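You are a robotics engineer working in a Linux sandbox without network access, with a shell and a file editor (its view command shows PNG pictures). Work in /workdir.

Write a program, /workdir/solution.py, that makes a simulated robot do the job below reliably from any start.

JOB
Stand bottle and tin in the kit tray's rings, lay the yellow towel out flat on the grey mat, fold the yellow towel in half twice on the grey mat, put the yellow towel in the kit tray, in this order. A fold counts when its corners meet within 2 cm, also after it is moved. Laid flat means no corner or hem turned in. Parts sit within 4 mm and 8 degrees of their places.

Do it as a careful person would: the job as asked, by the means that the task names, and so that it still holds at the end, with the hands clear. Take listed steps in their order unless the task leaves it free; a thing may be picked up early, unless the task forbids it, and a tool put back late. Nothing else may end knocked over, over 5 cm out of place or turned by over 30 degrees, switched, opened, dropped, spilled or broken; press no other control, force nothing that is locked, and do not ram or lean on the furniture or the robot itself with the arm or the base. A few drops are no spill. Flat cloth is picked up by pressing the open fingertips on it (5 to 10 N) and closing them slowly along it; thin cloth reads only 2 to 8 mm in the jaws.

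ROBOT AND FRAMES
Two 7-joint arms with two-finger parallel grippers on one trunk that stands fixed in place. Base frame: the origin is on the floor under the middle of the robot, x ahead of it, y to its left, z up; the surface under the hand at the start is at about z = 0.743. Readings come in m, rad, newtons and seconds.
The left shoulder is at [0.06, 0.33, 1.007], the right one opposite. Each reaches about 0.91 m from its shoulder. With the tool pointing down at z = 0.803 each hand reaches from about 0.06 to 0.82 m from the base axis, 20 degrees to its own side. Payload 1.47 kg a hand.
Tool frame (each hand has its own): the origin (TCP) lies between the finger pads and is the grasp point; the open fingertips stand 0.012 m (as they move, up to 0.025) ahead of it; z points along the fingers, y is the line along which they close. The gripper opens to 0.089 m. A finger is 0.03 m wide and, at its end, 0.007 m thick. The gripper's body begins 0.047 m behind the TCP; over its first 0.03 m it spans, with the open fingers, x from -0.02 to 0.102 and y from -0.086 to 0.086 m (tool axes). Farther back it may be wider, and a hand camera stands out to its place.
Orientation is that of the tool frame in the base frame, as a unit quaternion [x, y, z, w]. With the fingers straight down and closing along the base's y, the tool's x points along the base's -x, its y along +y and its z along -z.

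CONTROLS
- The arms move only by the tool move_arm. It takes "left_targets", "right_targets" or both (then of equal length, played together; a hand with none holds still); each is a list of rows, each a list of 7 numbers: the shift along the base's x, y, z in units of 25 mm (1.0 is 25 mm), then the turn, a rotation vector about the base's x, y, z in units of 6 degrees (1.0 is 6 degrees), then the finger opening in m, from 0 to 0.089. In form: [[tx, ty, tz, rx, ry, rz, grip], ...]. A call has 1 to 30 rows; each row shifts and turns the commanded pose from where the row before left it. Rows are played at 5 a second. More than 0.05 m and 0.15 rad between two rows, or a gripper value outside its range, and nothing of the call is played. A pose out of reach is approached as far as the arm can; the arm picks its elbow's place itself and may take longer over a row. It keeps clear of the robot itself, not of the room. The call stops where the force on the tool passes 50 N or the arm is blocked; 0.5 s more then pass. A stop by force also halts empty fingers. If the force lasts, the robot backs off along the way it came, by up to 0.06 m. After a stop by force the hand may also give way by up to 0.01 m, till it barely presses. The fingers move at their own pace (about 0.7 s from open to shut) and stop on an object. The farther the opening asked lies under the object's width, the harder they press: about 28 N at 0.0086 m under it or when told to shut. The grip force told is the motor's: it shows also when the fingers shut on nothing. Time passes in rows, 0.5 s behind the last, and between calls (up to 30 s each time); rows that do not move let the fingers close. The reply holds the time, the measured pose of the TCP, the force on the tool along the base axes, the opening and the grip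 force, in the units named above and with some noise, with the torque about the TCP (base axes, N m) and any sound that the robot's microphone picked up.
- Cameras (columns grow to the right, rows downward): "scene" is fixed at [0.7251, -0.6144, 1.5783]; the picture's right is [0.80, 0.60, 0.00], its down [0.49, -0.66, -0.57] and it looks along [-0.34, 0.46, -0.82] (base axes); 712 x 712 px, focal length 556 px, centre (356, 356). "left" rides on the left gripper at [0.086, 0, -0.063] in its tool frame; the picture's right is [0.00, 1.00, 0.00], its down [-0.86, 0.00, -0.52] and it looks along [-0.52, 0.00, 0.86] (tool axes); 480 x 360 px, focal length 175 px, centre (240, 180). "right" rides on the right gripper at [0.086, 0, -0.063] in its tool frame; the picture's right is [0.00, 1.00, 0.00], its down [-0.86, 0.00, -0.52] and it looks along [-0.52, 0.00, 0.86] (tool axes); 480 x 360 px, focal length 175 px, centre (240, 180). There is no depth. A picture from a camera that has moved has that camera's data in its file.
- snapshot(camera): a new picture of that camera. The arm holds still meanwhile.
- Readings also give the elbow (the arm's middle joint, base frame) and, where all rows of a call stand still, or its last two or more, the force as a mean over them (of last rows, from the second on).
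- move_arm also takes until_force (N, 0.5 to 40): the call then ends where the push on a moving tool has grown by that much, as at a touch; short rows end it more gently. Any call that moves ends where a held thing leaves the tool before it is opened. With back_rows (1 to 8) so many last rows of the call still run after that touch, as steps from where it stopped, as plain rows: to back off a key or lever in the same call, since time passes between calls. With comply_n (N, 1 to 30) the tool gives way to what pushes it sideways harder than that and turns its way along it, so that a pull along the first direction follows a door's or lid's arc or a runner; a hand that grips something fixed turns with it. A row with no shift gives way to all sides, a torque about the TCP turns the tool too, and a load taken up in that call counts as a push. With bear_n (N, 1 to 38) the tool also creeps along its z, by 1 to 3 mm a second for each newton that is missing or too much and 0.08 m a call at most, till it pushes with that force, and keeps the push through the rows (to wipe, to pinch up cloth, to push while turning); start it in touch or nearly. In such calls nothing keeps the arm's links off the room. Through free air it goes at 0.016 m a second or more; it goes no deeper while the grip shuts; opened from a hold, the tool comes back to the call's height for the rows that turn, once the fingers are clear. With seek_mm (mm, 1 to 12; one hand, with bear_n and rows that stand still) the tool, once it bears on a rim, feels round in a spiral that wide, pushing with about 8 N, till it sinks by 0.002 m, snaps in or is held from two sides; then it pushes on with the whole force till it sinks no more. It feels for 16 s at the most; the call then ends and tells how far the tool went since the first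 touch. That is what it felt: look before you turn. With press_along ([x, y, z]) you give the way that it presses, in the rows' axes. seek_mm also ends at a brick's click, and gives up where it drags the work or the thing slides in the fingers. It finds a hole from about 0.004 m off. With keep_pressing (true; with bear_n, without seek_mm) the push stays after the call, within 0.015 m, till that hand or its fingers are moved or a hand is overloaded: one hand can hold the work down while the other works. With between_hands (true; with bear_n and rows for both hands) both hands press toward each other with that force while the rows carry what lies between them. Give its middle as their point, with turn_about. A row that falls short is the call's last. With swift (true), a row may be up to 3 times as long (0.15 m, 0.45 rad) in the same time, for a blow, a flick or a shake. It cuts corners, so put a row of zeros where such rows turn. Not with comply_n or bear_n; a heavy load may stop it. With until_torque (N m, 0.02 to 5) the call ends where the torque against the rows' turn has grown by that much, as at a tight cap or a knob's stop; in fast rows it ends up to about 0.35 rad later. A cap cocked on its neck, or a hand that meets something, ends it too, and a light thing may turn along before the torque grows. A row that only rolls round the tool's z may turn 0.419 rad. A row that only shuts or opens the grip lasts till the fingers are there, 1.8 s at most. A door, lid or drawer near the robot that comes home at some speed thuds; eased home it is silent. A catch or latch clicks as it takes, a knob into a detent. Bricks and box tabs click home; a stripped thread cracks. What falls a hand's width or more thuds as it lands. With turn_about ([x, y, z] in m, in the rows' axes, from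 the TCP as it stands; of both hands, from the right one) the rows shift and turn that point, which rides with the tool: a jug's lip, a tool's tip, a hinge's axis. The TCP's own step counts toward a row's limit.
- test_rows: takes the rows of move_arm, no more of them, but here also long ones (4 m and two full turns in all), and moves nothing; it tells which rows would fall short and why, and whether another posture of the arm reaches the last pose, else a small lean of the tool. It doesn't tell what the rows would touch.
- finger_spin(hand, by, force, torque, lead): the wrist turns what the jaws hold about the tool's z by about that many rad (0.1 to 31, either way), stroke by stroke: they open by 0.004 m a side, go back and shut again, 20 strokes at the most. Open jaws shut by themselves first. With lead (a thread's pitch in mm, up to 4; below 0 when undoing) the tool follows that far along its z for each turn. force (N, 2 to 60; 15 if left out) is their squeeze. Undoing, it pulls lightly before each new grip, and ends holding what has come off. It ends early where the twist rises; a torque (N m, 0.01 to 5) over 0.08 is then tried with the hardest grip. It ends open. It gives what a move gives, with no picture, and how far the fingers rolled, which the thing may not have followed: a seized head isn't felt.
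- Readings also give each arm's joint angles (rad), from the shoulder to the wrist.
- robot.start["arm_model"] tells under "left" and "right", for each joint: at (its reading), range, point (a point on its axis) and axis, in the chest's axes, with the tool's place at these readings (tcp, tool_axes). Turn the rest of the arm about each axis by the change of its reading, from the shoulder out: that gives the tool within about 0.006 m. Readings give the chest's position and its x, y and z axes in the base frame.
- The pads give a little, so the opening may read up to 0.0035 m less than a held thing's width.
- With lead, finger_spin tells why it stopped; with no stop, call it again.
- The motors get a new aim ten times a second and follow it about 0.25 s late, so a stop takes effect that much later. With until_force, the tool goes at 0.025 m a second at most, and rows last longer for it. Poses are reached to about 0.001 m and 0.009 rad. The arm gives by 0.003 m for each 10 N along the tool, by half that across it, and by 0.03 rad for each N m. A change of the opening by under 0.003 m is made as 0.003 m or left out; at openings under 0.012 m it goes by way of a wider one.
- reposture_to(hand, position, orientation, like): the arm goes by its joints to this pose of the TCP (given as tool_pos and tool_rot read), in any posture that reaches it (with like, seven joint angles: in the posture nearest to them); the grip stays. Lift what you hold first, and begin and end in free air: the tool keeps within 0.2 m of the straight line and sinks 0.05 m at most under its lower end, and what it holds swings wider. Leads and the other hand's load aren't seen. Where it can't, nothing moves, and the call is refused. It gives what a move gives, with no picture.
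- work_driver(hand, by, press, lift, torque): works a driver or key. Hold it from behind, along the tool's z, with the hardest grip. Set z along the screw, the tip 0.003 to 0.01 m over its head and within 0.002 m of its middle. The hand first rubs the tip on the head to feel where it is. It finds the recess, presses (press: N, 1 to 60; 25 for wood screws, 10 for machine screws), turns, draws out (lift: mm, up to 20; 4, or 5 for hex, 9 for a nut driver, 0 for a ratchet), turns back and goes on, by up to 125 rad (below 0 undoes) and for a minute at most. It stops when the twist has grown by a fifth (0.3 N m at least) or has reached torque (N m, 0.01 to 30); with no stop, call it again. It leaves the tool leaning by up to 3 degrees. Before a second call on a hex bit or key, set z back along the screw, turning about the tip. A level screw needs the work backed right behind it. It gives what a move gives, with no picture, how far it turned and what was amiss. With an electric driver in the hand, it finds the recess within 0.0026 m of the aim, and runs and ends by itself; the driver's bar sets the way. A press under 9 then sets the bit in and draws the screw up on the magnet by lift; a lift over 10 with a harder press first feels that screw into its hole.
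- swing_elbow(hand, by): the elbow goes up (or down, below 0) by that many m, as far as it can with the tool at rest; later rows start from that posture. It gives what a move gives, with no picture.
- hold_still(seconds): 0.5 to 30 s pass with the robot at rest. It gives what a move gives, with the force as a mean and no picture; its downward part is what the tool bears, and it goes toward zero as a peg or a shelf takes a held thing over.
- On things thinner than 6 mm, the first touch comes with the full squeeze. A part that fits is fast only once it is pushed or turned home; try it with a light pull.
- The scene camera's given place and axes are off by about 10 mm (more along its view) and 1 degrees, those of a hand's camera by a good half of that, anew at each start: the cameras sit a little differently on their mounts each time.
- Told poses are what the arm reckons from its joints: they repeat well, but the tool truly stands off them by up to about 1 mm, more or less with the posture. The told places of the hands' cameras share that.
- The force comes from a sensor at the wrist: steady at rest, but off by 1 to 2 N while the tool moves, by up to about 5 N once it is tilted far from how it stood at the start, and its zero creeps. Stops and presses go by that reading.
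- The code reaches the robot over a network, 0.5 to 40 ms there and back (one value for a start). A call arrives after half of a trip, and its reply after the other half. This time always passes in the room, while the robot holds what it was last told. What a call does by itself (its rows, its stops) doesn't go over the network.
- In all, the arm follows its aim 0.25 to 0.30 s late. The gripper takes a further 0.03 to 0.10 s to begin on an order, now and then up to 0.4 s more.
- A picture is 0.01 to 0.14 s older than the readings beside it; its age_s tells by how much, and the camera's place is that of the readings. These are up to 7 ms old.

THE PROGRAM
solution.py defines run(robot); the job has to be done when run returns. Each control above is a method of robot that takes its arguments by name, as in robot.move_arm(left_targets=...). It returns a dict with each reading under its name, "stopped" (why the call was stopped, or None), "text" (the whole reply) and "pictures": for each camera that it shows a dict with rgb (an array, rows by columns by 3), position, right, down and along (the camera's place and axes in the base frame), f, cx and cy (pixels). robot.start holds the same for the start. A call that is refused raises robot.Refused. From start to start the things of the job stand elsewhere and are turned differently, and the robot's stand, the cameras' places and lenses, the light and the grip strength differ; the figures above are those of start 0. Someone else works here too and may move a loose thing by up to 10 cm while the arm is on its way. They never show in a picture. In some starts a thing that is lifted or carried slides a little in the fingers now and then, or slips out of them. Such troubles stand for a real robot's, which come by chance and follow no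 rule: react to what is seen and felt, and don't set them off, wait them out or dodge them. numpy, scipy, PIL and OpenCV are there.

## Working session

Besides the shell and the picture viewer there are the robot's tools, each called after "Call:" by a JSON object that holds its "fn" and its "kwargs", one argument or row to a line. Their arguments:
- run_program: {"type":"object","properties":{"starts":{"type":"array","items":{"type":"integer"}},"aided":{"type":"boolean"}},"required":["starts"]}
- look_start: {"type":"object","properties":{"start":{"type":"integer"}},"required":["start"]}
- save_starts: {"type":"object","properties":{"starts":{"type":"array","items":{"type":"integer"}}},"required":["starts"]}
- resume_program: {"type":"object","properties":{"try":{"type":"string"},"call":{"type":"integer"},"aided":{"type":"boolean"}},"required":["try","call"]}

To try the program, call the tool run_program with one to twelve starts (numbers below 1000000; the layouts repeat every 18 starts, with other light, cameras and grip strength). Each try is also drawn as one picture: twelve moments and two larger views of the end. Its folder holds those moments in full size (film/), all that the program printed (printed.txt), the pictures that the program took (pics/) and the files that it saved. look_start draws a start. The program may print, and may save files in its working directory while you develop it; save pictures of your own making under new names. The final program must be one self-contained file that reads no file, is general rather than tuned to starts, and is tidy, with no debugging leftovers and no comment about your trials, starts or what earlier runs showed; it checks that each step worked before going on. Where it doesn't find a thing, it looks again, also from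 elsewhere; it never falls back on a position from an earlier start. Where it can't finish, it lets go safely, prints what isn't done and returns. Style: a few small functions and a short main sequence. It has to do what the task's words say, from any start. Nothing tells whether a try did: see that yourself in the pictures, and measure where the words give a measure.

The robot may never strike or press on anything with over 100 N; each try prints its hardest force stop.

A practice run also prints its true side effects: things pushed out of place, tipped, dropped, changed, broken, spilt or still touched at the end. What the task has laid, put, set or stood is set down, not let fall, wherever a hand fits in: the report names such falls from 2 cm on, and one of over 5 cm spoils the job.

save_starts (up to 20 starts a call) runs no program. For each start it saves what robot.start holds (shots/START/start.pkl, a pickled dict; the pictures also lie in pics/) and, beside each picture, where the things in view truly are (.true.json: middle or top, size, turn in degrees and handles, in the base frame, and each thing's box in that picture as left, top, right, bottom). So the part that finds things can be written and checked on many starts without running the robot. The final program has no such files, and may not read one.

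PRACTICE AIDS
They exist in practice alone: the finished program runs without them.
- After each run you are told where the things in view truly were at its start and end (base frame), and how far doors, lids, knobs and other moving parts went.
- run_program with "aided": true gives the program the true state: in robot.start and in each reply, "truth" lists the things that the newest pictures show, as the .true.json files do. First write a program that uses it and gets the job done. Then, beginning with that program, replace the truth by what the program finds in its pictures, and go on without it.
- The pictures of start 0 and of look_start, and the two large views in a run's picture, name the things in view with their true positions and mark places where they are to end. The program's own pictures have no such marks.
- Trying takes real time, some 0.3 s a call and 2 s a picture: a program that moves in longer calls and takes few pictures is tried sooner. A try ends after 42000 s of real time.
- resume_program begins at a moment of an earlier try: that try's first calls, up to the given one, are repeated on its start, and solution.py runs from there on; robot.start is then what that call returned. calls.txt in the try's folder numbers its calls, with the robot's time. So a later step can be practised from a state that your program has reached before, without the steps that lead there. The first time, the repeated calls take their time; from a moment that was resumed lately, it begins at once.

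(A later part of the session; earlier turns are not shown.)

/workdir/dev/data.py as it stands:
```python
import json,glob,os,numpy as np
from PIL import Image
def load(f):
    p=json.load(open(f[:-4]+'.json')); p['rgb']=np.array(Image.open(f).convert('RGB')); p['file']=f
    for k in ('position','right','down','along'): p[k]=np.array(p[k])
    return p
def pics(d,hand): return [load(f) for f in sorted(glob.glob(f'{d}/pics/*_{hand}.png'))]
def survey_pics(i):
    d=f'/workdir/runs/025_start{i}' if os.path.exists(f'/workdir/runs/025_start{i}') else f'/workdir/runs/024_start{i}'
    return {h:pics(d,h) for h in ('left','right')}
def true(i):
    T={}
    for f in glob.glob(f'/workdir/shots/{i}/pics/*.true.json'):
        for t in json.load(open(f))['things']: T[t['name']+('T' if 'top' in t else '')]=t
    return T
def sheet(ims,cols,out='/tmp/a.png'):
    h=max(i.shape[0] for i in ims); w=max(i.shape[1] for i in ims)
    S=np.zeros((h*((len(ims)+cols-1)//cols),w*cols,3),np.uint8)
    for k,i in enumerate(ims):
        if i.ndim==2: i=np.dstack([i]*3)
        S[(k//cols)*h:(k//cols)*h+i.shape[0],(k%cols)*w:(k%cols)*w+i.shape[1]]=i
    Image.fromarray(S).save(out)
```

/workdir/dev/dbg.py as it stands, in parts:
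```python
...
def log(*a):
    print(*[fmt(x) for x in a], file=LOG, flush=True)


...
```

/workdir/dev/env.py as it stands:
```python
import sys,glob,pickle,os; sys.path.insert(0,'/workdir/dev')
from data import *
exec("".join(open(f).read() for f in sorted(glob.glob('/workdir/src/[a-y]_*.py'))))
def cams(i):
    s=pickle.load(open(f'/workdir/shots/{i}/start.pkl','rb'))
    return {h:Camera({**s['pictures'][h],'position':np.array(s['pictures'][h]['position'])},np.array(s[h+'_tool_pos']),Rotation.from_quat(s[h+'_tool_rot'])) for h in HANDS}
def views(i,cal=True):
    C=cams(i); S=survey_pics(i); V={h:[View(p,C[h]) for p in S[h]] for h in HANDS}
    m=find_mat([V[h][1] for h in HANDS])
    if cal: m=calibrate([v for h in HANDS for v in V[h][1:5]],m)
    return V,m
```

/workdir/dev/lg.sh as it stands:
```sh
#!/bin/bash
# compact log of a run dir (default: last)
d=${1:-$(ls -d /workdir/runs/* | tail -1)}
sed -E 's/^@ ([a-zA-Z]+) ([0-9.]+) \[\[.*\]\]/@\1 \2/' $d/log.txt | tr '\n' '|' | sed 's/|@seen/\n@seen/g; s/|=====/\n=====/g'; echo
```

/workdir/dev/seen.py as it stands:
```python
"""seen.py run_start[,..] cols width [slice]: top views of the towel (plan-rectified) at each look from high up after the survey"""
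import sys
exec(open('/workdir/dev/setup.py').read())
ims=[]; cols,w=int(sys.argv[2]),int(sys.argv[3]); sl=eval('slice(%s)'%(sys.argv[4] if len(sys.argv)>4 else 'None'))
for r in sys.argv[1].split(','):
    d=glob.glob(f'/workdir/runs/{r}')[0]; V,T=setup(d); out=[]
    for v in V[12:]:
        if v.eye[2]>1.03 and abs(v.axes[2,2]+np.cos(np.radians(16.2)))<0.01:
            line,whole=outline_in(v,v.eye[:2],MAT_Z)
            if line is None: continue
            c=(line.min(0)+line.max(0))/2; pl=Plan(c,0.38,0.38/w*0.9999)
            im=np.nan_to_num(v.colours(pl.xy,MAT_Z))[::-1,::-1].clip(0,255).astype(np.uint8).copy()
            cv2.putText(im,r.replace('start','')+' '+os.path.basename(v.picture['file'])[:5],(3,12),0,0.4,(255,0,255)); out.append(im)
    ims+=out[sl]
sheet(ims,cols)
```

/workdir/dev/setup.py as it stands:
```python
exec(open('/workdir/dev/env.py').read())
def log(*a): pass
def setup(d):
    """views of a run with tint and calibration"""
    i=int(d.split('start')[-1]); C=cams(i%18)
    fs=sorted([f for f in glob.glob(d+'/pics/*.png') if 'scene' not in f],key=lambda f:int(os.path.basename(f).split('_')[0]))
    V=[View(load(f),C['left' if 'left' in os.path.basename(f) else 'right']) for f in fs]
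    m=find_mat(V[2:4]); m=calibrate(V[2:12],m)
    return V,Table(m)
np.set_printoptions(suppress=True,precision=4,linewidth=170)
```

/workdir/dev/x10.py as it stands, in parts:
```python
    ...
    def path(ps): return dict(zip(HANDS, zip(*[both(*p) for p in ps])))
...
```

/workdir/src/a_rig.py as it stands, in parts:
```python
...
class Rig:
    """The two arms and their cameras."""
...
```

```bash
cd /workdir; cat > dev/sl.sh <<'E'
#!/bin/bash
# short towel logs: sl.sh run starts...
r=$1; shift
for s in "$@"; do echo "== $s $(grep -o "'script': '[a-zA-Z]*'" /workdir/runs/${r}_start$s/log.txt)"; sed -n '/===== spread/,$p' /workdir/runs/${r}_start$s/log.txt | grep -v "^taut\|^@ laid\|^STROKE\|^IRON\|^tray" | sed -E 's/^refused.*/REF/; s/.*would meet the other arm.*/MEET/; s/.*held thing left.*/LEFT/; s/.*arm is stretched.*/FAR/; s/^(SHAKE|LAY) .* (\S+)$/\1 \2/; s/^flat\? //; s/^pinch //; s/\[\[(left|right) (\S+)\]\]/\2/; s/^again .* (\S+)$/a\1/; s/^sheet \[\[.*\]\]/sheet/' > /tmp/log.txt; /workdir/dev/lg.sh /tmp | cut -c1-${W:-330}; done
E
chmod +x dev/sl.sh; dev/sl.sh 071 0 3 13 9 8 4 2 7 12; head -20 runs/071_start6/log.txt | cut -c1-200; tail -2 runs/071_start6/log.txt | cut -c1-250
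```

```text
== 0 'script': 'xcydLI'
===== spread
@seen 343.6 .32 .809 10:93|[.1422 .2004] .0251 [-.0701 .2867] 5.6|SHAKE 1|.0024|a.8467|.0024
@seen 399.3 .87 .77 |[.2614 .2971] .0058 [.0648 .006] -2.8|OP x
@seen 421.1 .99 .754 |[.3001 .2931] .0074 [.0071 .0094] -3.2|OP c
@seen 442.9 .99 .754 |[.3003 .2933] .0059 [.0047 .0099] -3.3
===== fold_across|[[left .0024] [right .0024]]|gaps .0024 .0024|@hanging 464.1 .11 .923 21:20 30:7|@RESULT 479.7 .51 .756 21:14 30:5|sheet [.1486 .2973] .0068
===== fold_along|.0048 .0053|@pinched 508.4 .46 .768 21:15 30:3|gaps .0041 .0048|@hanging 511.9 .07 .926 10:36 20:22 21:20 30:8 31:35 32:19|@RESULT 527.4 .26 .761 10:10 20:10 21:12 30:10 31:13 32:2|sheet [.151 .1557] .0065
===== drag_to_tray|down [.4081 -.1864 .7696] [. -.3 .7]|nip .0065 [.41 -.1716 .7724]|@nipped 541.8 .24 .763 10:9 20:10 21:12 30:10 31:13 32:2|@over 544.4 .22 .806 10:9 20:8 21:11 30:9 31:11 32:2|@RESULT 552.4 .27 .756 10:6 20:6 21:6 30:4 31:6 32:1|sheet [.152 .1558] .0064|
== 3 'script': 'Kxcyd'
===== spread
@seen 183.2 .31 .801 |[.1366 .1948] .0337 [-.032 .304] -15.4|SHAKE 1|.0025|a.9807|.004|REF|FAR
@seen 243.7 .85 .758 |[.2553 .2968] .0114 [.0697 .0038] -.4749|OP K|.0035|a1.047|.0047
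@seen 300.5 .9 .759 |[.2701 .2967] .0066 [.009 .0016] .3687|OP x|FAR|REF|FAR
@seen 327.4 .99 .752 |[.2972 .2923] .0091 [.0686 .0074] -2.1|OP c
@seen 348.0 .93 .769 |[.2891 .2867] .0119 [.0059 .0174] 1.722|OP y
@seen 370.7 .98 .76 |[.2912 .2981] .0086 [.0006 .0547] 3.8|OP d
@seen 392.2 .99 .751 |[.293 .3004] .014 [.003 .0064] 8.8
===== fold_across|[[left .0025] [right .0025]]|gaps .0025 .0025|@hanging 414.6 .06 .925 21:16 30:3|@RESULT 428.6 .53 .757 21:10 30:3|sheet [.1496 .2991] .0094
===== fold_along|.008 .0047|@pinched 455.1 .49 .763 21:10 30:2|MEET|gaps .004 .0047|@hanging 459.9 .07 .924 10:22 20:23 21:21 30:5 31:25 32:22|@RESULT 475.7 .26 .76 10:8 20:4 21:4 30:5 31:6 32:3|sheet [.1501 .1513] .005
===== drag_to_tray|down [.5603 -.2337 .7701] [.1 .6 1.3]|nip .0067 [.5624 -.221 .7724]|@nipped 490.8 .24 .768 10:6 20:3 21:3 30:5 31:5 32:3|@over 493.1 .21 .809 10:12 20:13 21:4 30:16 31:6 32:3|@RESULT 500.8 .25 .762 10:7 20:6 21:5 30:7 31:5 32:2|sheet [.1517 .1548] .0057|
== 13 'script': 'xcydLI'
===== spread
@seen 250.0 .33 .801 10:99|[.1594 .172] .0648 [-.0848 .2942] -36.6|SHAKE -1|.0029|a.7265|.0029
@seen 311.4 .86 .763 |[.2674 .2886] .0049 [.0046 -.0023] -.238|OP x|FAR
@seen 337.8 .95 .755 |[.2949 .2868] .0074 [.066 -.0025] .4173|OP c
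@seen 361.0 .99 .756 |[.2998 .2926] .0076 [.0222 -.0021] .084|OP y|FAR
@seen 384.2 .93 .764 |[.2838 .2911] .0191 [.0113 .0441] -7.2|OP d
@seen 407.3 .99 .755 |[.2916 .3008] .0057 [.0125 .0079] -2.8|OP L|[[left .0029] [right .0045]]
@seen 448.5 .66 .76 |[.1858 .3002] .0112 [.0449 .0011] .6568|OP I|REF|FAR|FAR|FAR|FAR|FAR|FAR
@seen 476.0 .61 .76 |[.1861 .2944] .0094 [.034 .] 1.147|
== 9 'script': 'Kxcyd'
===== spread
@seen 389.6 .34 .802 10:96|[.1343 .1983] .0578 [-.0223 .2869] -11.9|SHAKE 1|.0028|a.9949|.002
@seen 444.8 .55 .776 |[.2301 .2394] .0779 [.1016 .0475] -28.2|SHAKE -1|.0045|a1.26|.0045
@seen 503.6 .78 .773 |[.2636 .2632] .011 [.0138 -.0064] -5.0|OP K|.0036|a5.5|.0076
@seen 560.1 .86 .767 |[.2712 .2832] .006 [.0607 .0043] -3.1|OP x
@seen 582.4 .97 .753 |[.3001 .2909] .0104 [-.0017 -.0007] -1.132|OP c
@seen 602.4 .98 .753 |[.3001 .2907] .0093 [-.0011 -.0008] -1.066|OP y
@seen 618.5 .99 .754 |[.2923 .2958] .0071 [.0007 .0497] -.987|OP d
@seen 639.9 .99 .757 |[.2931 .3] .0149 [.0024 .0231] -2.3
===== fold_across|[[left .0025] [right .0048]]|gaps .0025 .0025|@hanging 663.4 .1 .925 10:3 32:7|@RESULT 677.4 .53 .756 10:2 32:5|sheet [.149 .2983] .0052
===== fold_along|.0039 .0045|@pinched 703.8 .47 .768 10:5 32:3|FAR|gaps .0036 .0039|@hanging 708.2 .07 .923 10:10 20:34 21:35 30:35 31:38 32:15|FAR|FAR|FAR|@RESULT 724.0 .21 .815 10:15 20:13 21:25 30:12 31:28 32:13|sheet [.1546 .1237] .0239
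===== drag_to_tray|nip .0025 [.4863 .1706 .7737]|walked .0045|@nipped 747.5 .2 .802 10:14 20:19 21:31 30:14 31:28 32:12|@over 752.1 .36 .816 10:23 32:99|@RESULT 759.1 .38 .786 10:57 31:76|sheet [.1421 .2479] .039|
== 8 'script': 'KLIyd'
===== spread
@seen 205.9 .3 .797 10:84|[.1502 .1679] .0546 [-.0815 .2208] -27.9|SHAKE -1|.0023|a1.802|.0032
@seen 263.7 .88 .768 |[.2664 .2897] .0152 [.0109 .0028] .9248|OP K|.0032|a1.102|.|LEFT|.0032
@seen 326.1 .89 .76 |[.2638 .2978] .0067 [-.0164 -.0051] 3.4|OP L|[[left .0035] [right .0023]]
@seen 372.1 .63 .762 |[.1835 .2995] .0086 [-.0456 -.0005] 1.354|OP I
@seen 400.9 .94 .759 |[.2963 .2847] .0188 [.0073 .0028] .441|OP y
@seen 423.6 .97 .756 |[.286 .2979] .0079 [.0062 .051] .9485|OP d
@seen 444.9 .97 .756 |[.2888 .3009] .0085 [.0053 .0035] .6535
===== fold_across|[[left .0052] [right .0049]]|gaps .0023 .0023|@hanging 471.7 .08 .926 21:3 30:5|@RESULT 486.1 .53 .753 21:1 30:1|sheet [.149 .2984] .0051
===== fold_along|.0029 .0043|@pinched 514.1 .49 .768 21:9 30:12|gaps .0023 .0041|@hanging 518.6 .1 .925 10:14 20:80 21:70 30:68 31:60 32:12|@RESULT 535.5 .28 .771 10:3 20:60 21:58 30:56 31:54 32:4|sheet [.1594 .1577] .0155
===== drag_to_tray|nip .0023 [.4086 -.1268 .7742]|walked .002|@nipped 558.9 .26 .775 10:5 20:56 21:56 30:55 31:56 32:6|@over 561.3 .25 .803 10:3 20:60 21:59 30:57 31:56 32:6|@RESULT 569.4 .3 .783 10:25 20:80 21:57 30:75 31:52 32:6|sheet [.1637 .1772] .0387|
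== 4 'script': 'KLIyd'
===== spread
@seen 207.5 .32 .803 10:99|[.1475 .1979] .0418 [-.072 .2416] .6297|SHAKE 1|.0032|a1.697|.0032
@seen 263.9 .76 .771 |[.2344 .2909] .0091 [.0161 .0498] -18.4|OP K|.|.0032|a1.279|.0044
@seen 327.3 .84 .76 |[.2596 .2879] .0124 [-.0068 .0107] 1.157|OP L|[[left .0029] [right .0036]]
@seen 369.9 .63 .759 |[.1823 .2993] .009 [.0441 .0009] -.5628|OP I|REF|FAR|FAR|FAR
@seen 397.6 .91 .764 |[.2934 .2797] .0162 [.0064 .0017] -.1653|OP y
@seen 421.0 .92 .758 |[.2834 .2955] .0141 [.0035 .0407] -6.1|OP d
@seen 440.8 .94 .758 |[.2811 .3015] .0105 [.0045 .0248] -.8988
===== fold_across|[[left .0029] [right .0023]]|gaps .0029 .0023|@hanging 466.2 .09 .925 21:12 30:5|@RESULT 481.4 .52 .763 21:4 30:20|sheet [.1466 .2996] .008
===== fold_along|.0008 .004|@pinched 507.5 .48 .765 21:5 30:16|@RESULT 522.3 .48 .763 21:5 30:16|sheet [.1469 .2822] .015
===== drag_to_tray|nip .0004 [.5164 -.169 .7734]|@nipped 534.3 .48 .763 21:9 30:16|@over 536.4 .38 .797 21:61 30:67|LEFT|@RESULT 544.2 .31 .796 30:69|sheet [.0937 .2935] .0228|
== 2 'script': 'LIydxc'
===== spread
@seen 234.4 .35 .795 10:91|[.1546 .2038] .0404 [-.0717 .2883] 10.3|SHAKE 1|.0023|a1.513|.0023
@seen 288.1 .86 .757 |[.2598 .2959] .0092 [-.016 .0066] -4.5|OP L|[[left .0032] [right .0023]]
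@seen 332.4 .64 .76 |[.1907 .2993] .0117 [-.0486 -.0004] -.6218|OP I|FAR|FAR|FAR
@seen 361.7 .91 .764 |[.2809 .2886] .0166 [-.0035 -.0002] -.8102|OP y|FAR
@seen 385.0 .89 .764 |[.2742 .2838] .0236 [-.0019 .0108] -6.1|OP d
@seen 405.2 .89 .764 |[.2741 .2848] .0225 [-.0022 .0075] -4.2|OP x
@seen 420.9 .89 .767 |[.2863 .2686] .0335 [.063 -.0045] -.5112|OP c
@seen 445.1 .93 .766 |[.3 .2742] .0111 [.0268 .0002] -4.1|
== 7 'script': 'LIydxc'
===== spread
@seen 243.8 .28 .809 |[.1214 .1943] .0329 [-.0921 .2577] -15.9|SHAKE 1|.0048|a1.225|.0024
@seen 303.6 .88 .77 |[.2689 .2932] .0057 [-.0171 .0073] -1.8|OP L|[[left .0056] [right .0052]]
@seen 349.1 .64 .761 |[.1904 .2983] .0071 [-.0472 -.0004] -.3542|OP I|FAR
@seen 379.8 .96 .761 |[.2957 .2823] .0073 [.0057 -.001] .0153|OP y
@seen 403.1 .94 .758 |[.2811 .2949] .0155 [-.0038 .0579] -5.5|OP d
@seen 425.4 .97 .756 |[.284 .2993] .0108 [-.0052 .0411] -4.8|OP x|FAR
@seen 449.5 .98 .759 |[.2957 .2923] .0116 [.0619 .0338] -3.4|OP c
@seen 471.5 .91 .767 |[.2957 .2759] .0085 [.0042 .0406] .5068|
== 12 'script': 'LIydxc'
===== spread
@seen 181.3 .33 .806 10:89|[.1604 .2112] .055 [.0019 .2377] -6.0|SHAKE 1|.0023|a1.545|.0017|LEFT
@seen 238.9 .34 .796 21:95|[.2656 .1594] .0838 [-.0342 .0931] 11.4|SHAKE -1|.0059|a3.0|.0073
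@seen 300.3 .31 .791 10:82 21:32|[.1511 .2387] .0393 [-.0974 -.011] 54.0|SHAKE 1|.0036|a4.0|.004
@seen 360.1 .74 .769 |[.2358 .2885] .016 [.0045 .0178] -4.6|OP L|[[left .0026] [right .]]|.0043
@seen 420.8 .58 .773 |[.1777 .2963] .0126 [-.0564 -.0144] -8.4|OP I
@seen 449.8 .91 .762 |[.2908 .2825] .0216 [.001 -.0224] -9.9|OP y
@seen 473.4 .93 .762 |[.2792 .2983] .0185 [-.0004 .0198] -8.1|OP d
@seen 495.6 .93 .758 |[.2797 .2982] .0186 [-.001 .0167] -7.2|OP x
@seen 522.1 .9 .759 |[.2887 .2838] .0185 [.0635 -.0019] -4.2|OP c
@seen 544.1 .9 .757 |[.2889 .2837] .0165 [.0611 -.0022] -4.0|
OPT {'taut': 0, 'run1': 0.18, 'g': 0.034, 'drag': 0.008, 'land': 0.1, 'miss': 0, 'topple': 0, 'script': 'KLIyd', 'mode': 'pin', 'bite': 0.022, 'roll': 6}
mat [.5945 -.1428] .3992 [[.548 -.463 .744] -90.0]
located bottle left [.7706 .0834] None [true [.773 .082] .74 0]
  gripped .0422 [true [.773 .082] .74 0]
   !! stop 65.3 stopped in row 16 (left hand): the held thing left the tool; the commanded pose is now the measured one
  carried False [true [.586 -.107] .735 90]
located bottle right [.5564 -.1046] [[.5743 -.1044] [-.9955 .0945]] [true [.586 -.107] .735 90]
   !! 86.8 right hand : row 10 (row 10: joint 7 at its end (1 is at the shoulder); short by 0.002 m and 0.122 rad)
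   !! 88.3 right hand : row 1 (row 1: joint 7 at its end (1 is at the shoulder); short by 0.002 m and 0.14 rad)
  gripped .0422 [true [.586 -.106] .735 90]
  carried True [true [.586 -.105] .782 90]
   !! 114.3 right hand : row 16 (row 16: joint 7 at its end (1 is at the shoulder); short by 0.001 m and 0.087 rad)
   !! 115.8 right hand : row 1 (row 1: joint 7 at its end (1 is at the shoulder); short by 0.001 m and 0.087 rad)
   !! 116.6 right hand : row 1 (row 1: joint 7 at its end (1 is at the shoulder); short by 0.001 m and 0.087 rad)
   !! 117.4 right hand : row 1 (row 1: joint 7 at its end (1 is at the shoulder); short by 0.001 m and 0.087 rad)
   !! 118.2 right hand : row 1 (row 1: joint 7 at its end (1 is at the shoulder); short by 0.001 m and 0.087 rad)
   !! 118.9 right hand : row 1 (row 1: joint 7 at its end (1 is at the shoulder); short by 0.001 m and 0.087 rad)
   !! 119.7 right hand : row 1 (row 1: joint 7 at its end (1 is at the shoulder); short by 0.001 m and 0.087 rad)
   !! 120.5 right hand : row 1 (row 1: joint 7 at its end (1 is at the shoulder); short by 0.001 m and 0.087 rad)
   !! 121.3 right hand : row 1 (row 1: joint 7 at its end (1 is at the shoulder); short by 0.001 m and 0.087 rad)
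   !! 15824.5 right hand : row 1 (row 1: joint 7 at its end (1 is at the shoulder); short by 0.001 m and 0.087 rad)
   !! 15825.2 right hand : row 1 (row 1: joint 7 at its end (1 is at the shoulder); short by 0.001 m and 0.087 rad)
```

```bash
cd /workdir && python3 dev/seen.py 071_start0,071_start3,071_start13,071_start9,071_start8,071_start4,071_start2,071_start7,071_start12 10 190 1,
```

```text
(no output)
```

View /tmp/a.png

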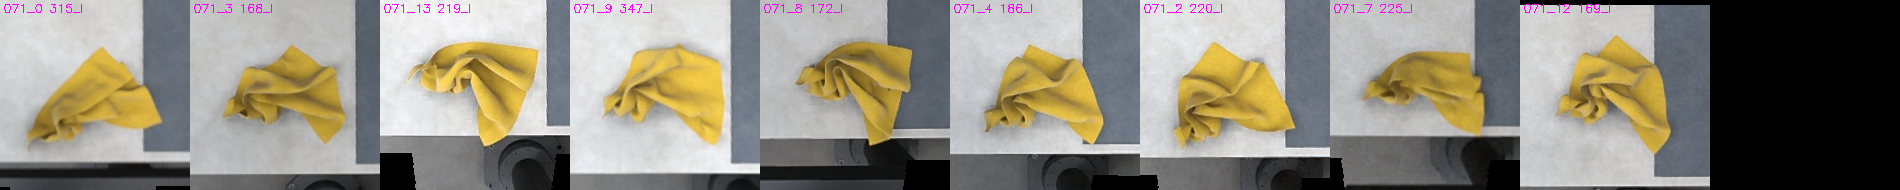

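```bash
cd /workdir
rm -f runs/071_start6/calls.txt; sed -i '40,$d' runs/071_start6/log.txt; python3 - <<'E'
import pickle,numpy as np
np.set_printoptions(suppress=True,precision=4)
s=pickle.load(open('/workdir/shots/0/start.pkl','rb')); m=s['arm_model']['right']
J=m['joints'] if isinstance(m,dict) and 'joints' in m else m
print(m.keys() if isinstance(m,dict) else len(m))
for j in (m['joints'] if 'joints' in m else []): print({k:np.array(v) for k,v in j.items()})
print({k:np.array(v) for k,v in m.items() if k!='joints'})
E
for s in 1 14; do echo == $s; sed -n '1,/===== spread/p' runs/071_start$s/log.txt | grep -v "^OPT\|^tray\|^ring" | sed -E 's/the commanded pose.*//; s/; the comm.*//; s/\(1 is at the shoulder\)//; s/^  sought.*\[true/ sought [true/' | cut -c1-170 | head -42| tr '\n' '|'; echo; done
```

```text
dict_keys(['at', 'range', 'point', 'axis', 'slides', 'tcp', 'tool_axes'])
{'at': array([ 1.4359, -0.4484, -0.8685,  2.1298, -0.3491,  1.3301, -2.4379]), 'range': array([[-3.0543,  3.0543],
       [-2.0246,  2.0595],
       [-3.0543,  3.0543],
       [-0.0524,  3.1591],
       [-3.0543,  3.0543],
       [-1.6581,  3.1067],
       [-3.0543,  3.0543]]), 'point': array([[ 0.06  , -0.33  ,  0.    ],
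       [ 0.06  , -0.33  ,  0.    ],
       [ 0.0429, -0.4559,  0.264 ],
       [ 0.0867, -0.431 ,  0.2787],
       [ 0.3702, -0.224 ,  0.267 ],
       [ 0.3702, -0.224 ,  0.267 ],
       [ 0.4279, -0.1749,  0.1699]]), 'axis': array([[ 0.    ,  0.    ,  1.    ],
       [-0.9909,  0.1346,  0.    ],
       [-0.0583, -0.4295,  0.9012],
       [-0.5475,  0.7686,  0.3309],
       [ 0.7386,  0.6298, -0.2406],
       [-0.649 ,  0.7608, -0.0011],
       [-0.001 , -0.0024, -1.    ]]), 'slides': array([False, False, False, False, False, False, False]), 'tcp': array([ 0.4277, -0.1753,  0.0201]), 'tool_axes': array([[-1.    , -0.0027,  0.001 ],
       [-0.0027,  1.    , -0.0024],
       [-0.001 , -0.0024, -1.    ]])}
== 1
mat [.4448 -.0448] .0466 [[.398 -.363 .744] -90.0]|located bottle left [.5119 .3024] None [true [.513 .303] .74 0]|  gripped .0428 [true [.513 .303] .74 0]|  carried True [true [.368 -.075] .765 0]|  lowered [.0001 -.0004 .0026]|located bottle right [.3669 -.0758] None [true [.367 -.075] .743 0]|located tin left [.7666 .1436] None [true [.767 .144] .74 0]|  gripped .042 [true [.857 .148] .74 0]|located tin left [.8556 .1473] None [true [.857 .148] .74 0]|  gripped .054 [true [.857 .147] .74 0]|  carried True [true [.537 -.016] .766 0]|  lowered [.0006 .0003 .0045]|located tin right [.5363 -.015] None [true [.537 -.015] .743 0]|  gripped .0548 [true [.537 -.015] .743 0]|  carried True [true [.457 -.309] .79 0]|  slid 0 6745|  carried True [true [.544 -.309] .79 0]|  lowered [-.0014 .0002 .0108]|   !! stop 162.6 stopped in row 2 (right hand): it sank and bears again, or is held from two sides; | sought [true [.544 -.308] .744 0] [[.398 -.363 .744] -90.0]|located tin right [.5434 -.3085] None [true [.544 -.308] .744 0]|located bottle right [.3665 -.0754] None [true [.367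 -.075] .743 0]|  gripped .0428 [true [.367 -.075] .743 0]|  carried True [true [.46 -.407] .788 1]|  slid 12 3903|  carried True [true [.544 -.407] .789 0]|  lowered [-.002 .0001 .0297]| sought [true [.542 -.402] .744 0] [[.396 -.36 .744] -89.0]|located bottle right [.5412 -.4017] None [true [.542 -.402] .744 0]|located bottle right [.5408 -.4019] None [true [.542 -.402] .744 0]|  gripped .0428 [true [.542 -.402] .744 0]|  carried True [true [.367 -.075] .79 0]|  lowered [-.0004 -.0006 -.0007]|located bottle right [.3654 -.0754] None [true [.366 -.075] .743 0]|  gripped .0424 [true [.366 -.075] .743 0]|   !! stop 266.2 stopped in row 8 (right hand): the held thing left the tool; |  carried False [true [.382 -.2] .738 77]|located bottle right [.3827 -.2247] [[.3806 -.2082] [.0313 -.9995]] [true [.382 -.2] .738 77]|located bottle right [.3876 -.2243] [[.3846 -.2077] [.1292 -.9916]] [true [.385 -.2] .738 77]|located bottle right [.3939 -.2234] [[.389 -.2063] [.2342 -.9722]] [true [.389 -.199] .738 77]|located bottle right [.4013 -.2213] [[.3945 -.2049] [.3454 -.9384]] [true [.393 -.198] .738 78]|located bottle right [.406 -.2199] [[.3979 -.2039] [.4137 -.9104]] [true [.396 -.197] .738 78]|
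== 14
mat [.445 -.0954] .1342 [[.398 -.413 .744] -90.0]|located bottle left [.5311 .3247] None [true [.532 .326] .74 0]|  gripped .0424 [true [.532 .325] .74 0]|   !! stop 78.2 stopped in row 5 (left hand): the held thing left the tool; |  carried False [true [.553 .242] .735 90]|located bottle left [.5561 .2122] [[.5542 .2301] [.2394 -.9709]] [true [.553 .242] .735 90]|  gripped .0419 [true [.55 .241] .736 90]|  carried True [true [.551 .241] .782 90]|   !! stop 97.6 stopped in row 9 (left hand): the held thing left the tool; |  tipped 0 [true [.571 .207] .739 90]|located bottle left [.6033 .1958] [[.5915 .2129] [.7012 -.713]] [true [.585 .221] .731 90]|  gripped .0424 [true [.584 .221] .731 90]|  carried True [true [.584 .221] .777 90]|  tipped 0 [true [.477 -.076] .777 90]|  lowered [.0001 -.0001 .0035]|located bottle right [.4968 -.0595] [[.4856 -.0688] [.8585 .5128]] [true [.476 -.074] .735 90]|   !! 155.5 right hand : row 30 (row 30: joint 7 at its end ; short by 0.002 m and 0.105 rad)|   !! 157.1 right hand : row 1 (row 1: joint 7 at its end ; short by 0.001 m and 0.105 rad)|located bottle right [.4966 -.0594] [[.4854 -.0687] [.8582 .5133]] [true [.476 -.074] .735 90]|   !! 178.8 right hand : row 1 (row 1: joint 7 at its end ; short by 0.004 m and 0.157 rad)|located bottle right [.4967 -.0594] [[.4855 -.0686] [.8578 .514]] [true [.476 -.074] .735 90]|   !! 198.3 right hand : row 30 (row 30: joint 7 at its end ; short by 0.002 m and 0.087 rad)|   !! 199.1 right hand : row 1 (row 1: joint 7 at its end ; short by 0.001 m and 0.105 rad)|located bottle right [.4968 -.0592] [[.4854 -.0686] [.8584 .513]] [true [.476 -.074] .735 90]|   !! 220.6 right hand : row 1 (row 1: joint 7 at its end ; short by 0.004 m and 0.157 rad)|located bottle right [.4965 -.0594] [[.4853 -.0689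] [.8586 .5127]] [true [.476 -.074] .735 90]|   !! 242.4 right hand : row 1 (row 1: joint 7 at its end ; short by 0.003 m and 0.105 rad)|TROUBLE ~~~~~~~~~^^^^^^^^^^^^|  File "solution.py", line 647, in stand_in_rings|    places = {BOTTLE: fetch(rig, table, BOTTLE, start, spots[BOTTLE]), TIN: start}|                      ~~~~~^^^^^^^^^^^^^^^^^^^^^^^^^^^^^^^^^^^^^^^^^^|  File "solution.py", line 602, in fetch|    raise Trouble(f"the {thing.name} could not be brought to the mat")|<run_path>.Trouble: the bottle could not be brought to the mat||===== spread|
```

```bash
cd /workdir && python3 dev/seen.py 071_start0,071_start3,071_start13,071_start9,071_start8,071_start4,071_start2,071_start7,071_start12 11 172 1,None
```

```text
(no output)
```

View /tmp/a.png

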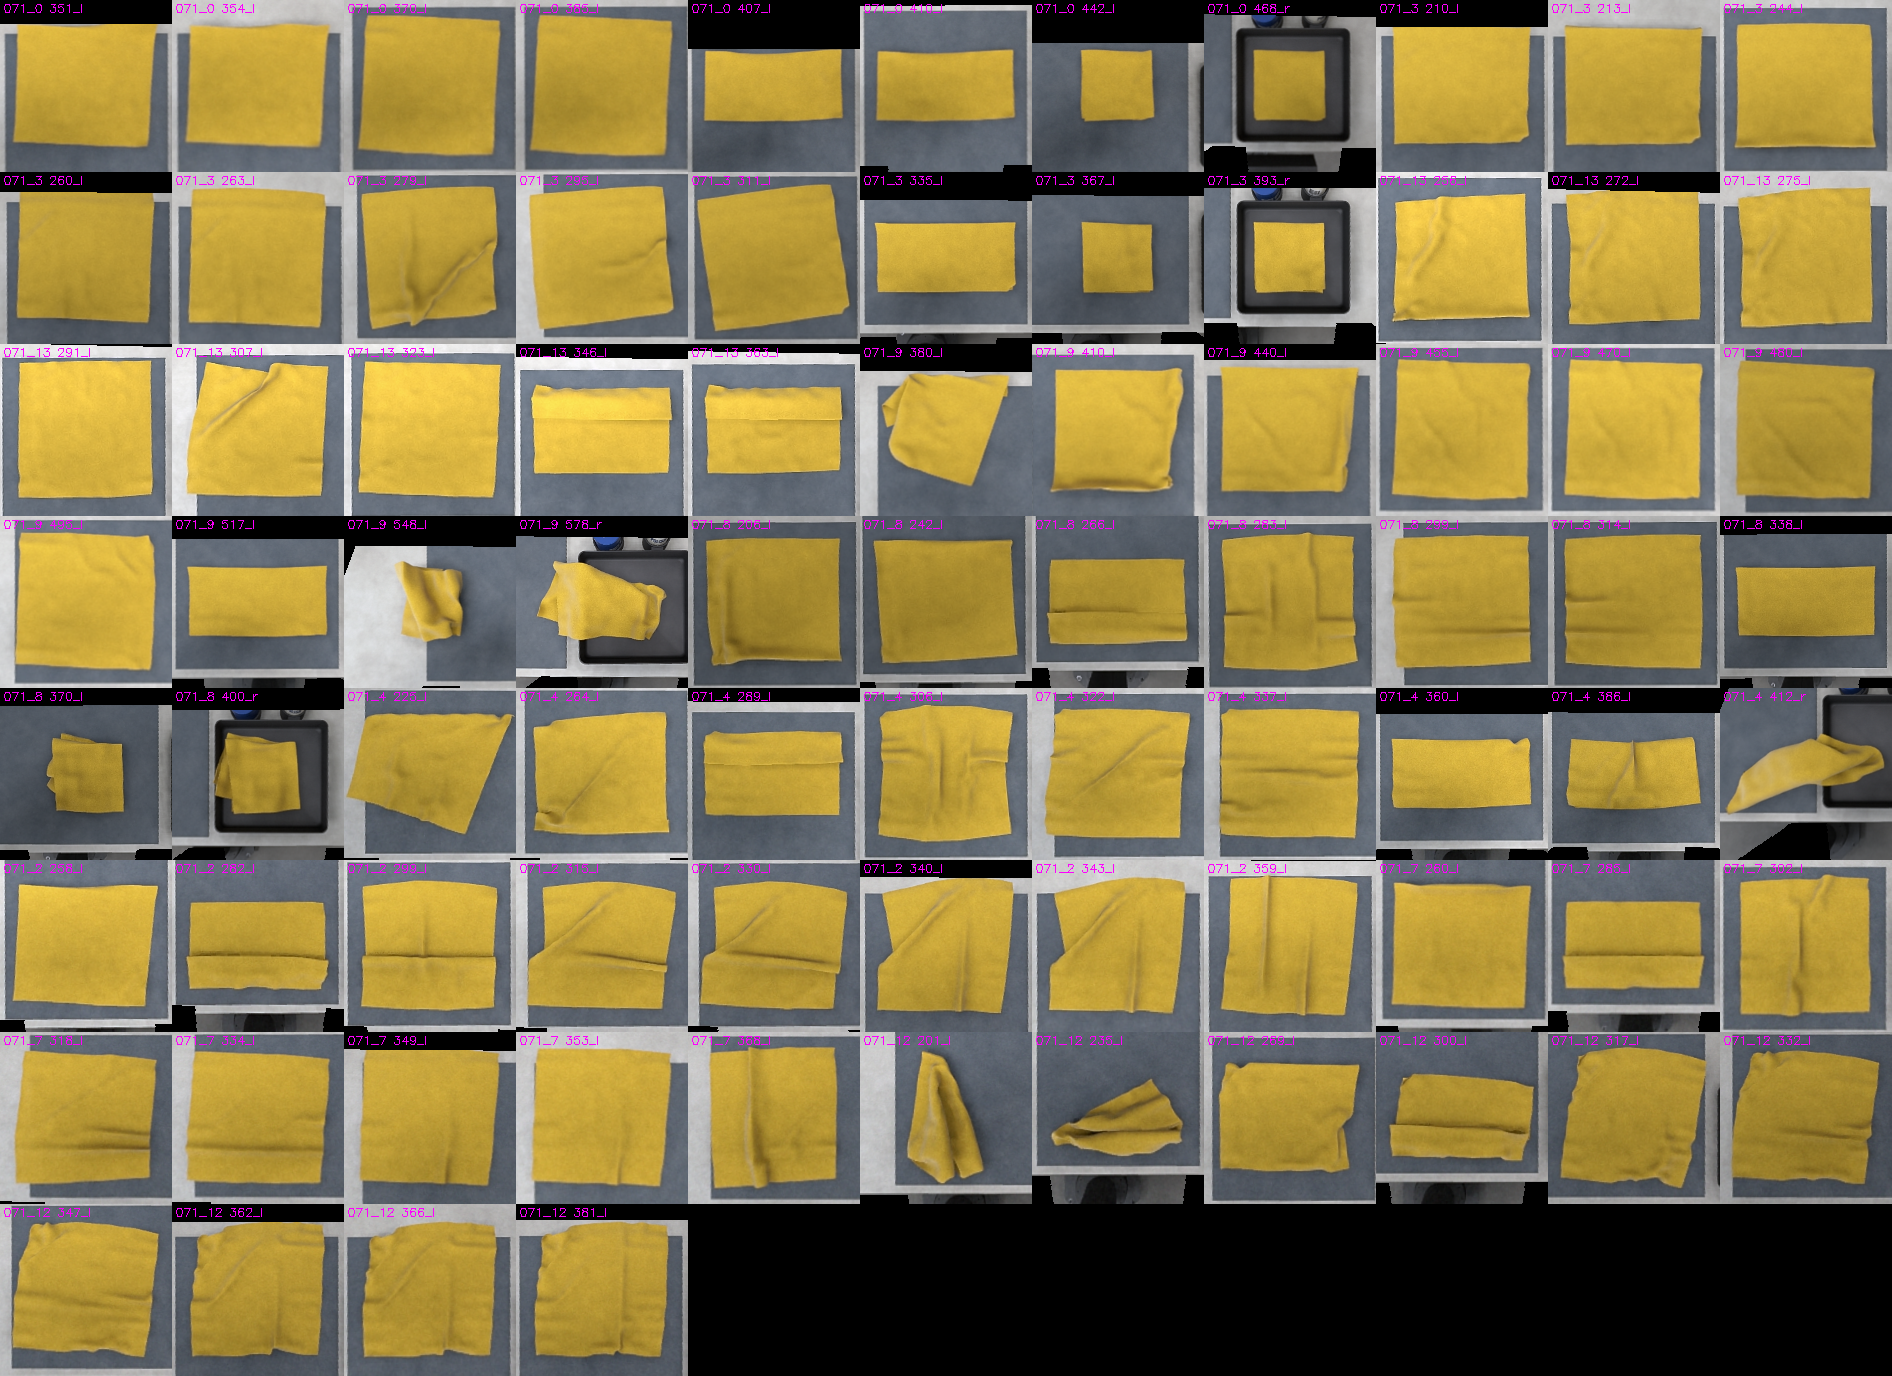

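```bash
cd /workdir && awk '$2>140 && $2<182' runs/071_start14/calls.txt | tr '\n' ';'; echo; grep -n "refused" runs/071_start14/log.txt runs/071_start1/log.txt | head -5;  sed -n '1,/===== spread/p' runs/071_start1/log.txt | grep -n "stop" | cut -c1-200; grep "force on the tool" runs/071_start1/log.txt | cut -c1-200; awk '$2>283 && $2<312' runs/071_start1/calls.txt | tr '\n' ';'; for s in 0 13 9; do grep "sought\|lowered" runs/071_start$s/log.txt | sed -E 's/^  sought.*\[true/ sought [true/' | tr '\n' '|'; echo; done; grep -h "stretched\|refused" runs/071_start{2,3,4,7,9,13}/log.txt | cut -c1-110 | head -40
```

```text
108 140.3 s move_arm;109 142.6 s reposture_to;110 143.5 s move_arm;111 143.6 s snapshot;112 144.7 s reposture_to;113 145.5 s move_arm;114 145.5 s snapshot;115 145.7 s snapshot;116 147.4 s reposture_to;117 148.2 s move_arm;118 155.5 s move_arm;119 157.1 s move_arm;120 158.1 s move_arm;121 159.7 s move_arm;122 164.8 s reposture_to;123 165.6 s move_arm;124 165.6 s snapshot;125 166.8 s reposture_to;126 167.5 s move_arm;127 167.6 s snapshot;128 167.8 s snapshot;129 169.5 s reposture_to;130 170.2 s move_arm;131 178.0 s move_arm;132 178.8 s move_arm;133 179.7 s move_arm;134 181.1 s move_arm;
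22:   !! stop 162.6 stopped in row 2 (right hand): it sank and bears again, or is held from two sides; the commanded pose is now the measured one
42:   !! stop 266.2 stopped in row 8 (right hand): the held thing left the tool; the commanded pose is now the measured one
   !! stop 564.4 stopped in row 29 (right hand): the force on the tool passed its limit at 50 N (the readings are from after the stop); the commanded pose is now the m
   !! stop 700.3 stopped in row 29 (right hand): the force on the tool passed its limit at 59 N (the readings are from after the stop); the commanded pose is now the m
   !! stop 897.0 stopped in row 29 (right hand): the force on the tool passed its limit at 51 N (the readings are from after the stop); the commanded pose is now the m
219 285.1 s move_arm;220 287.4 s move_arm;221 288.4 s move_arm;222 289.9 s move_arm;223 293.3 s reposture_to;224 294.1 s move_arm;225 294.1 s snapshot;226 295.2 s reposture_to;227 296.0 s move_arm;228 296.1 s snapshot;229 296.2 s snapshot;230 297.9 s reposture_to;231 298.7 s move_arm;232 305.3 s move_arm;233 308.4 s move_arm;234 309.3 s move_arm;235 310.7 s move_arm;  lowered [.0002 -.0002 .0031]|  lowered [.0004 -.0005 .0026]|  lowered [.0011 -.0005 .0046]|  lowered [.0004 -.0001 -.0004]|  lowered [-.0003 . .0017]|  lowered [.0003 .0001 .0289]| sought [true [.485 -.454] .744 1] [[.374 -.411 .757] -90.0]|  lowered [.0008 .0001 -.0007]|  lowered [-.0006 .0002 .0002]|
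  lowered [-.0001 -.0003 .0031]|  lowered [-.0001 .0001 .0033]|  lowered [-.0001 .0005 .0109]| sought [true [.686 -.361] .744 0] [[.542 -.415 .744] -90.0]|  lowered [.0003 .0003 -.0007]|  lowered [.0004 .0002 .0003]|  lowered [-.0007 .0001 -.0004]|
  lowered [.0011 -.0004 .0036]|  lowered [. -.0001 .0029]|  lowered [-.0002 .0003 -.0006]|  lowered [.0002 .0006 -.0004]|  lowered [.0006 -.0002 .0062]|  lowered [. .0006 -.0004]|  lowered [.0003 -.0002 .0002]|  lowered [.0003 -.0005 .0003]|
   !! 350.4 right hand : row 13 (row 13: the arm is stretched; short by 0.002 m and 0.0 rad)
   !! 351.5 right hand : row 2 (row 2: the arm is stretched; short by 0.03 m and 0.0 rad)
   !! 352.9 right hand : row 2 (row 2: the arm is stretched; short by 0.023 m and 0.0 rad)
   !! 376.5 right hand : row 3 (row 3: the arm is stretched; short by 0.012 m and 0.0 rad)
refused left [.58 -.14 1.11 180.0 -15.0 . .09] it found no way there; nothing moved
   !! 243.7 left hand  : row 3 (row 3: the arm is stretched; short by 0.021 m and 0.0 rad)
   !! 317.1 right hand : row 3 (row 3: the arm is stretched; short by 0.01 m and 0.0 rad)
refused left [.56 -.14 1.11 180.0 -15.0 . .09] it found no way there; nothing moved
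   !! 327.4 left hand  : row 2 (row 2: the arm is stretched; short by 0.01 m and 0.0 rad)
refused right [.69 -.04 .88 -180.6 8.0 . .06] it found no way there; nothing moved
   !! 378.9 right hand : row 14 (row 14: the arm is stretched; short by 0.02 m and 0.0 rad)
   !! 387.8 right hand : row 3 (row 3: the arm is stretched; short by 0.019 m and 0.0 rad)
   !! 388.5 right hand : row 1 (row 1: the arm is stretched; short by 0.021 m and 0.0 rad)
   !! 370.4 right hand : row 2 (row 2: the arm is stretched; short by 0.01 m and 0.0 rad)
   !! 439.6 right hand : row 3 (row 3: the arm is stretched; short by 0.024 m and 0.0 rad)
   !! 708.2 right hand : row 6 (row 6: the arm is stretched; short by 0.022 m and 0.017 rad)
   !! 709.8 right hand : row 1 (row 1: the arm is stretched; short by 0.014 m and 0.035 rad)
   !! 711.9 right hand : row 2 (row 2: the arm is stretched; short by 0.018 m and 0.0 rad)
   !! 712.7 right hand : row 1 (row 1: the arm is stretched; short by 0.021 m and 0.0 rad)
   !! 326.4 right hand : row 3 (row 3: the arm is stretched; short by 0.006 m and 0.0 rad)
   !! 376.3 right hand : row 3 (row 3: the arm is stretched; short by 0.012 m and 0.0 rad)
refused right [.75 -.09 .88 -179.3 8.0 -. .06] it found no way there; nothing moved
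   !! 457.4 right hand : row 13 (row 13: the arm is stretched; short by 0.025 m and 0.0 rad)
   !! 459.1 right hand : row 5 (row 5: the arm is stretched; short by 0.025 m and 0.017 rad)
   !! 461.4 right hand : row 2 (row 2: the arm is stretched; short by 0.024 m and 0.0 rad)
   !! 463.5 right hand : row 2 (row 2: the arm is stretched; short by 0.001 m and 0.0 rad)
   !! 464.3 right hand : row 1 (row 1: the arm is stretched; short by 0.02 m and 0.0 rad)
   !! 465.4 right hand : row 1 (row 1: the arm is stretched; short by 0.01 m and 0.0 rad)
```

```bash
cd /workdir && cat > dev/f2.py <<'E'
"""f2.py run starts: the hand pictures of fold 2"""
import sys,re
exec(open('/workdir/dev/env.py').read())
ims=[]
for s in sys.argv[2].split(','):
    d=f'/workdir/runs/{sys.argv[1]}_start{s}'
    P=[p for p in pics(d,'left') if p['along'][0]>0.3 and p['position'][2]<0.92 and abs(p['right'][1])>0.9][-int(sys.argv[3]):]
    for p in P:
        im=cv2.resize(p['rgb'][120:300,130:350],None,fx=1.7,fy=1.7,interpolation=cv2.INTER_CUBIC); cv2.putText(im,s+' '+os.path.basename(p['file'])[:3],(3,14),0,0.5,(255,0,255)); ims.append(im)
sheet(ims,int(sys.argv[4]))
E
python3 dev/f2.py 071 0,3,9,8,4 2 4; for s in 0 3 9 8 4; do grep -A9 "===== fold_across" runs/071_start$s/log.txt | grep "^@ RESULT\|^@ pinched" | cut -c1-130; done
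```

```text
@ RESULT 479.7 [[.336 .056 .745] [.343 -.236 .756] [.341 -.245 .745] [.339 .051 .744]] .51 .756 21:14 30:5
@ pinched 508.4 [[.333 .039 .745] [.342 -.222 .756] [.337 -.232 .745] [.334 .036 .744]] .46 .768 21:15 30:3
@ RESULT 428.6 [[.488 .004 .745] [.499 -.282 .745] [.493 -.291 .744] [.491 .002 .744]] .53 .757 21:10 30:3
@ pinched 455.1 [[.489 -.008 .746] [.494 -.266 .746] [.487 -.273 .744] [.49 -.009 .744]] .49 .763 21:10 30:2
@ RESULT 677.4 [[.391 .204 .744] [.389 .202 .745] [.392 -.089 .756] [.397 -.089 .753]] .53 .756 10:2 32:5
@ pinched 703.8 [[.385 .187 .744] [.385 .182 .746] [.394 -.077 .756] [.397 -.078 .754]] .47 .768 10:5 32:3
@ RESULT 486.1 [[.341 -.195 .744] [.34 .1 .744] [.339 .1 .745] [.34 -.195 .745]] .53 .753 21:1 30:1
@ pinched 514.1 [[.348 -.193 .744] [.342 .093 .745] [.34 .084 .745] [.346 -.181 .745]] .49 .768 21:9 30:12
@ RESULT 481.4 [[.441 .102 .747] [.445 -.193 .746] [.446 -.197 .745] [.456 .088 .749]] .52 .763 21:4 30:20
@ pinched 507.5 [[.451 .097 .744] [.455 -.187 .747] [.454 -.192 .746] [.46 .084 .748]] .48 .765 21:5 30:16
@ RESULT 522.3 [[.452 .098 .744] [.455 -.187 .747] [.454 -.192 .745] [.46 .084 .749]] .48 .763 21:5 30:16
```

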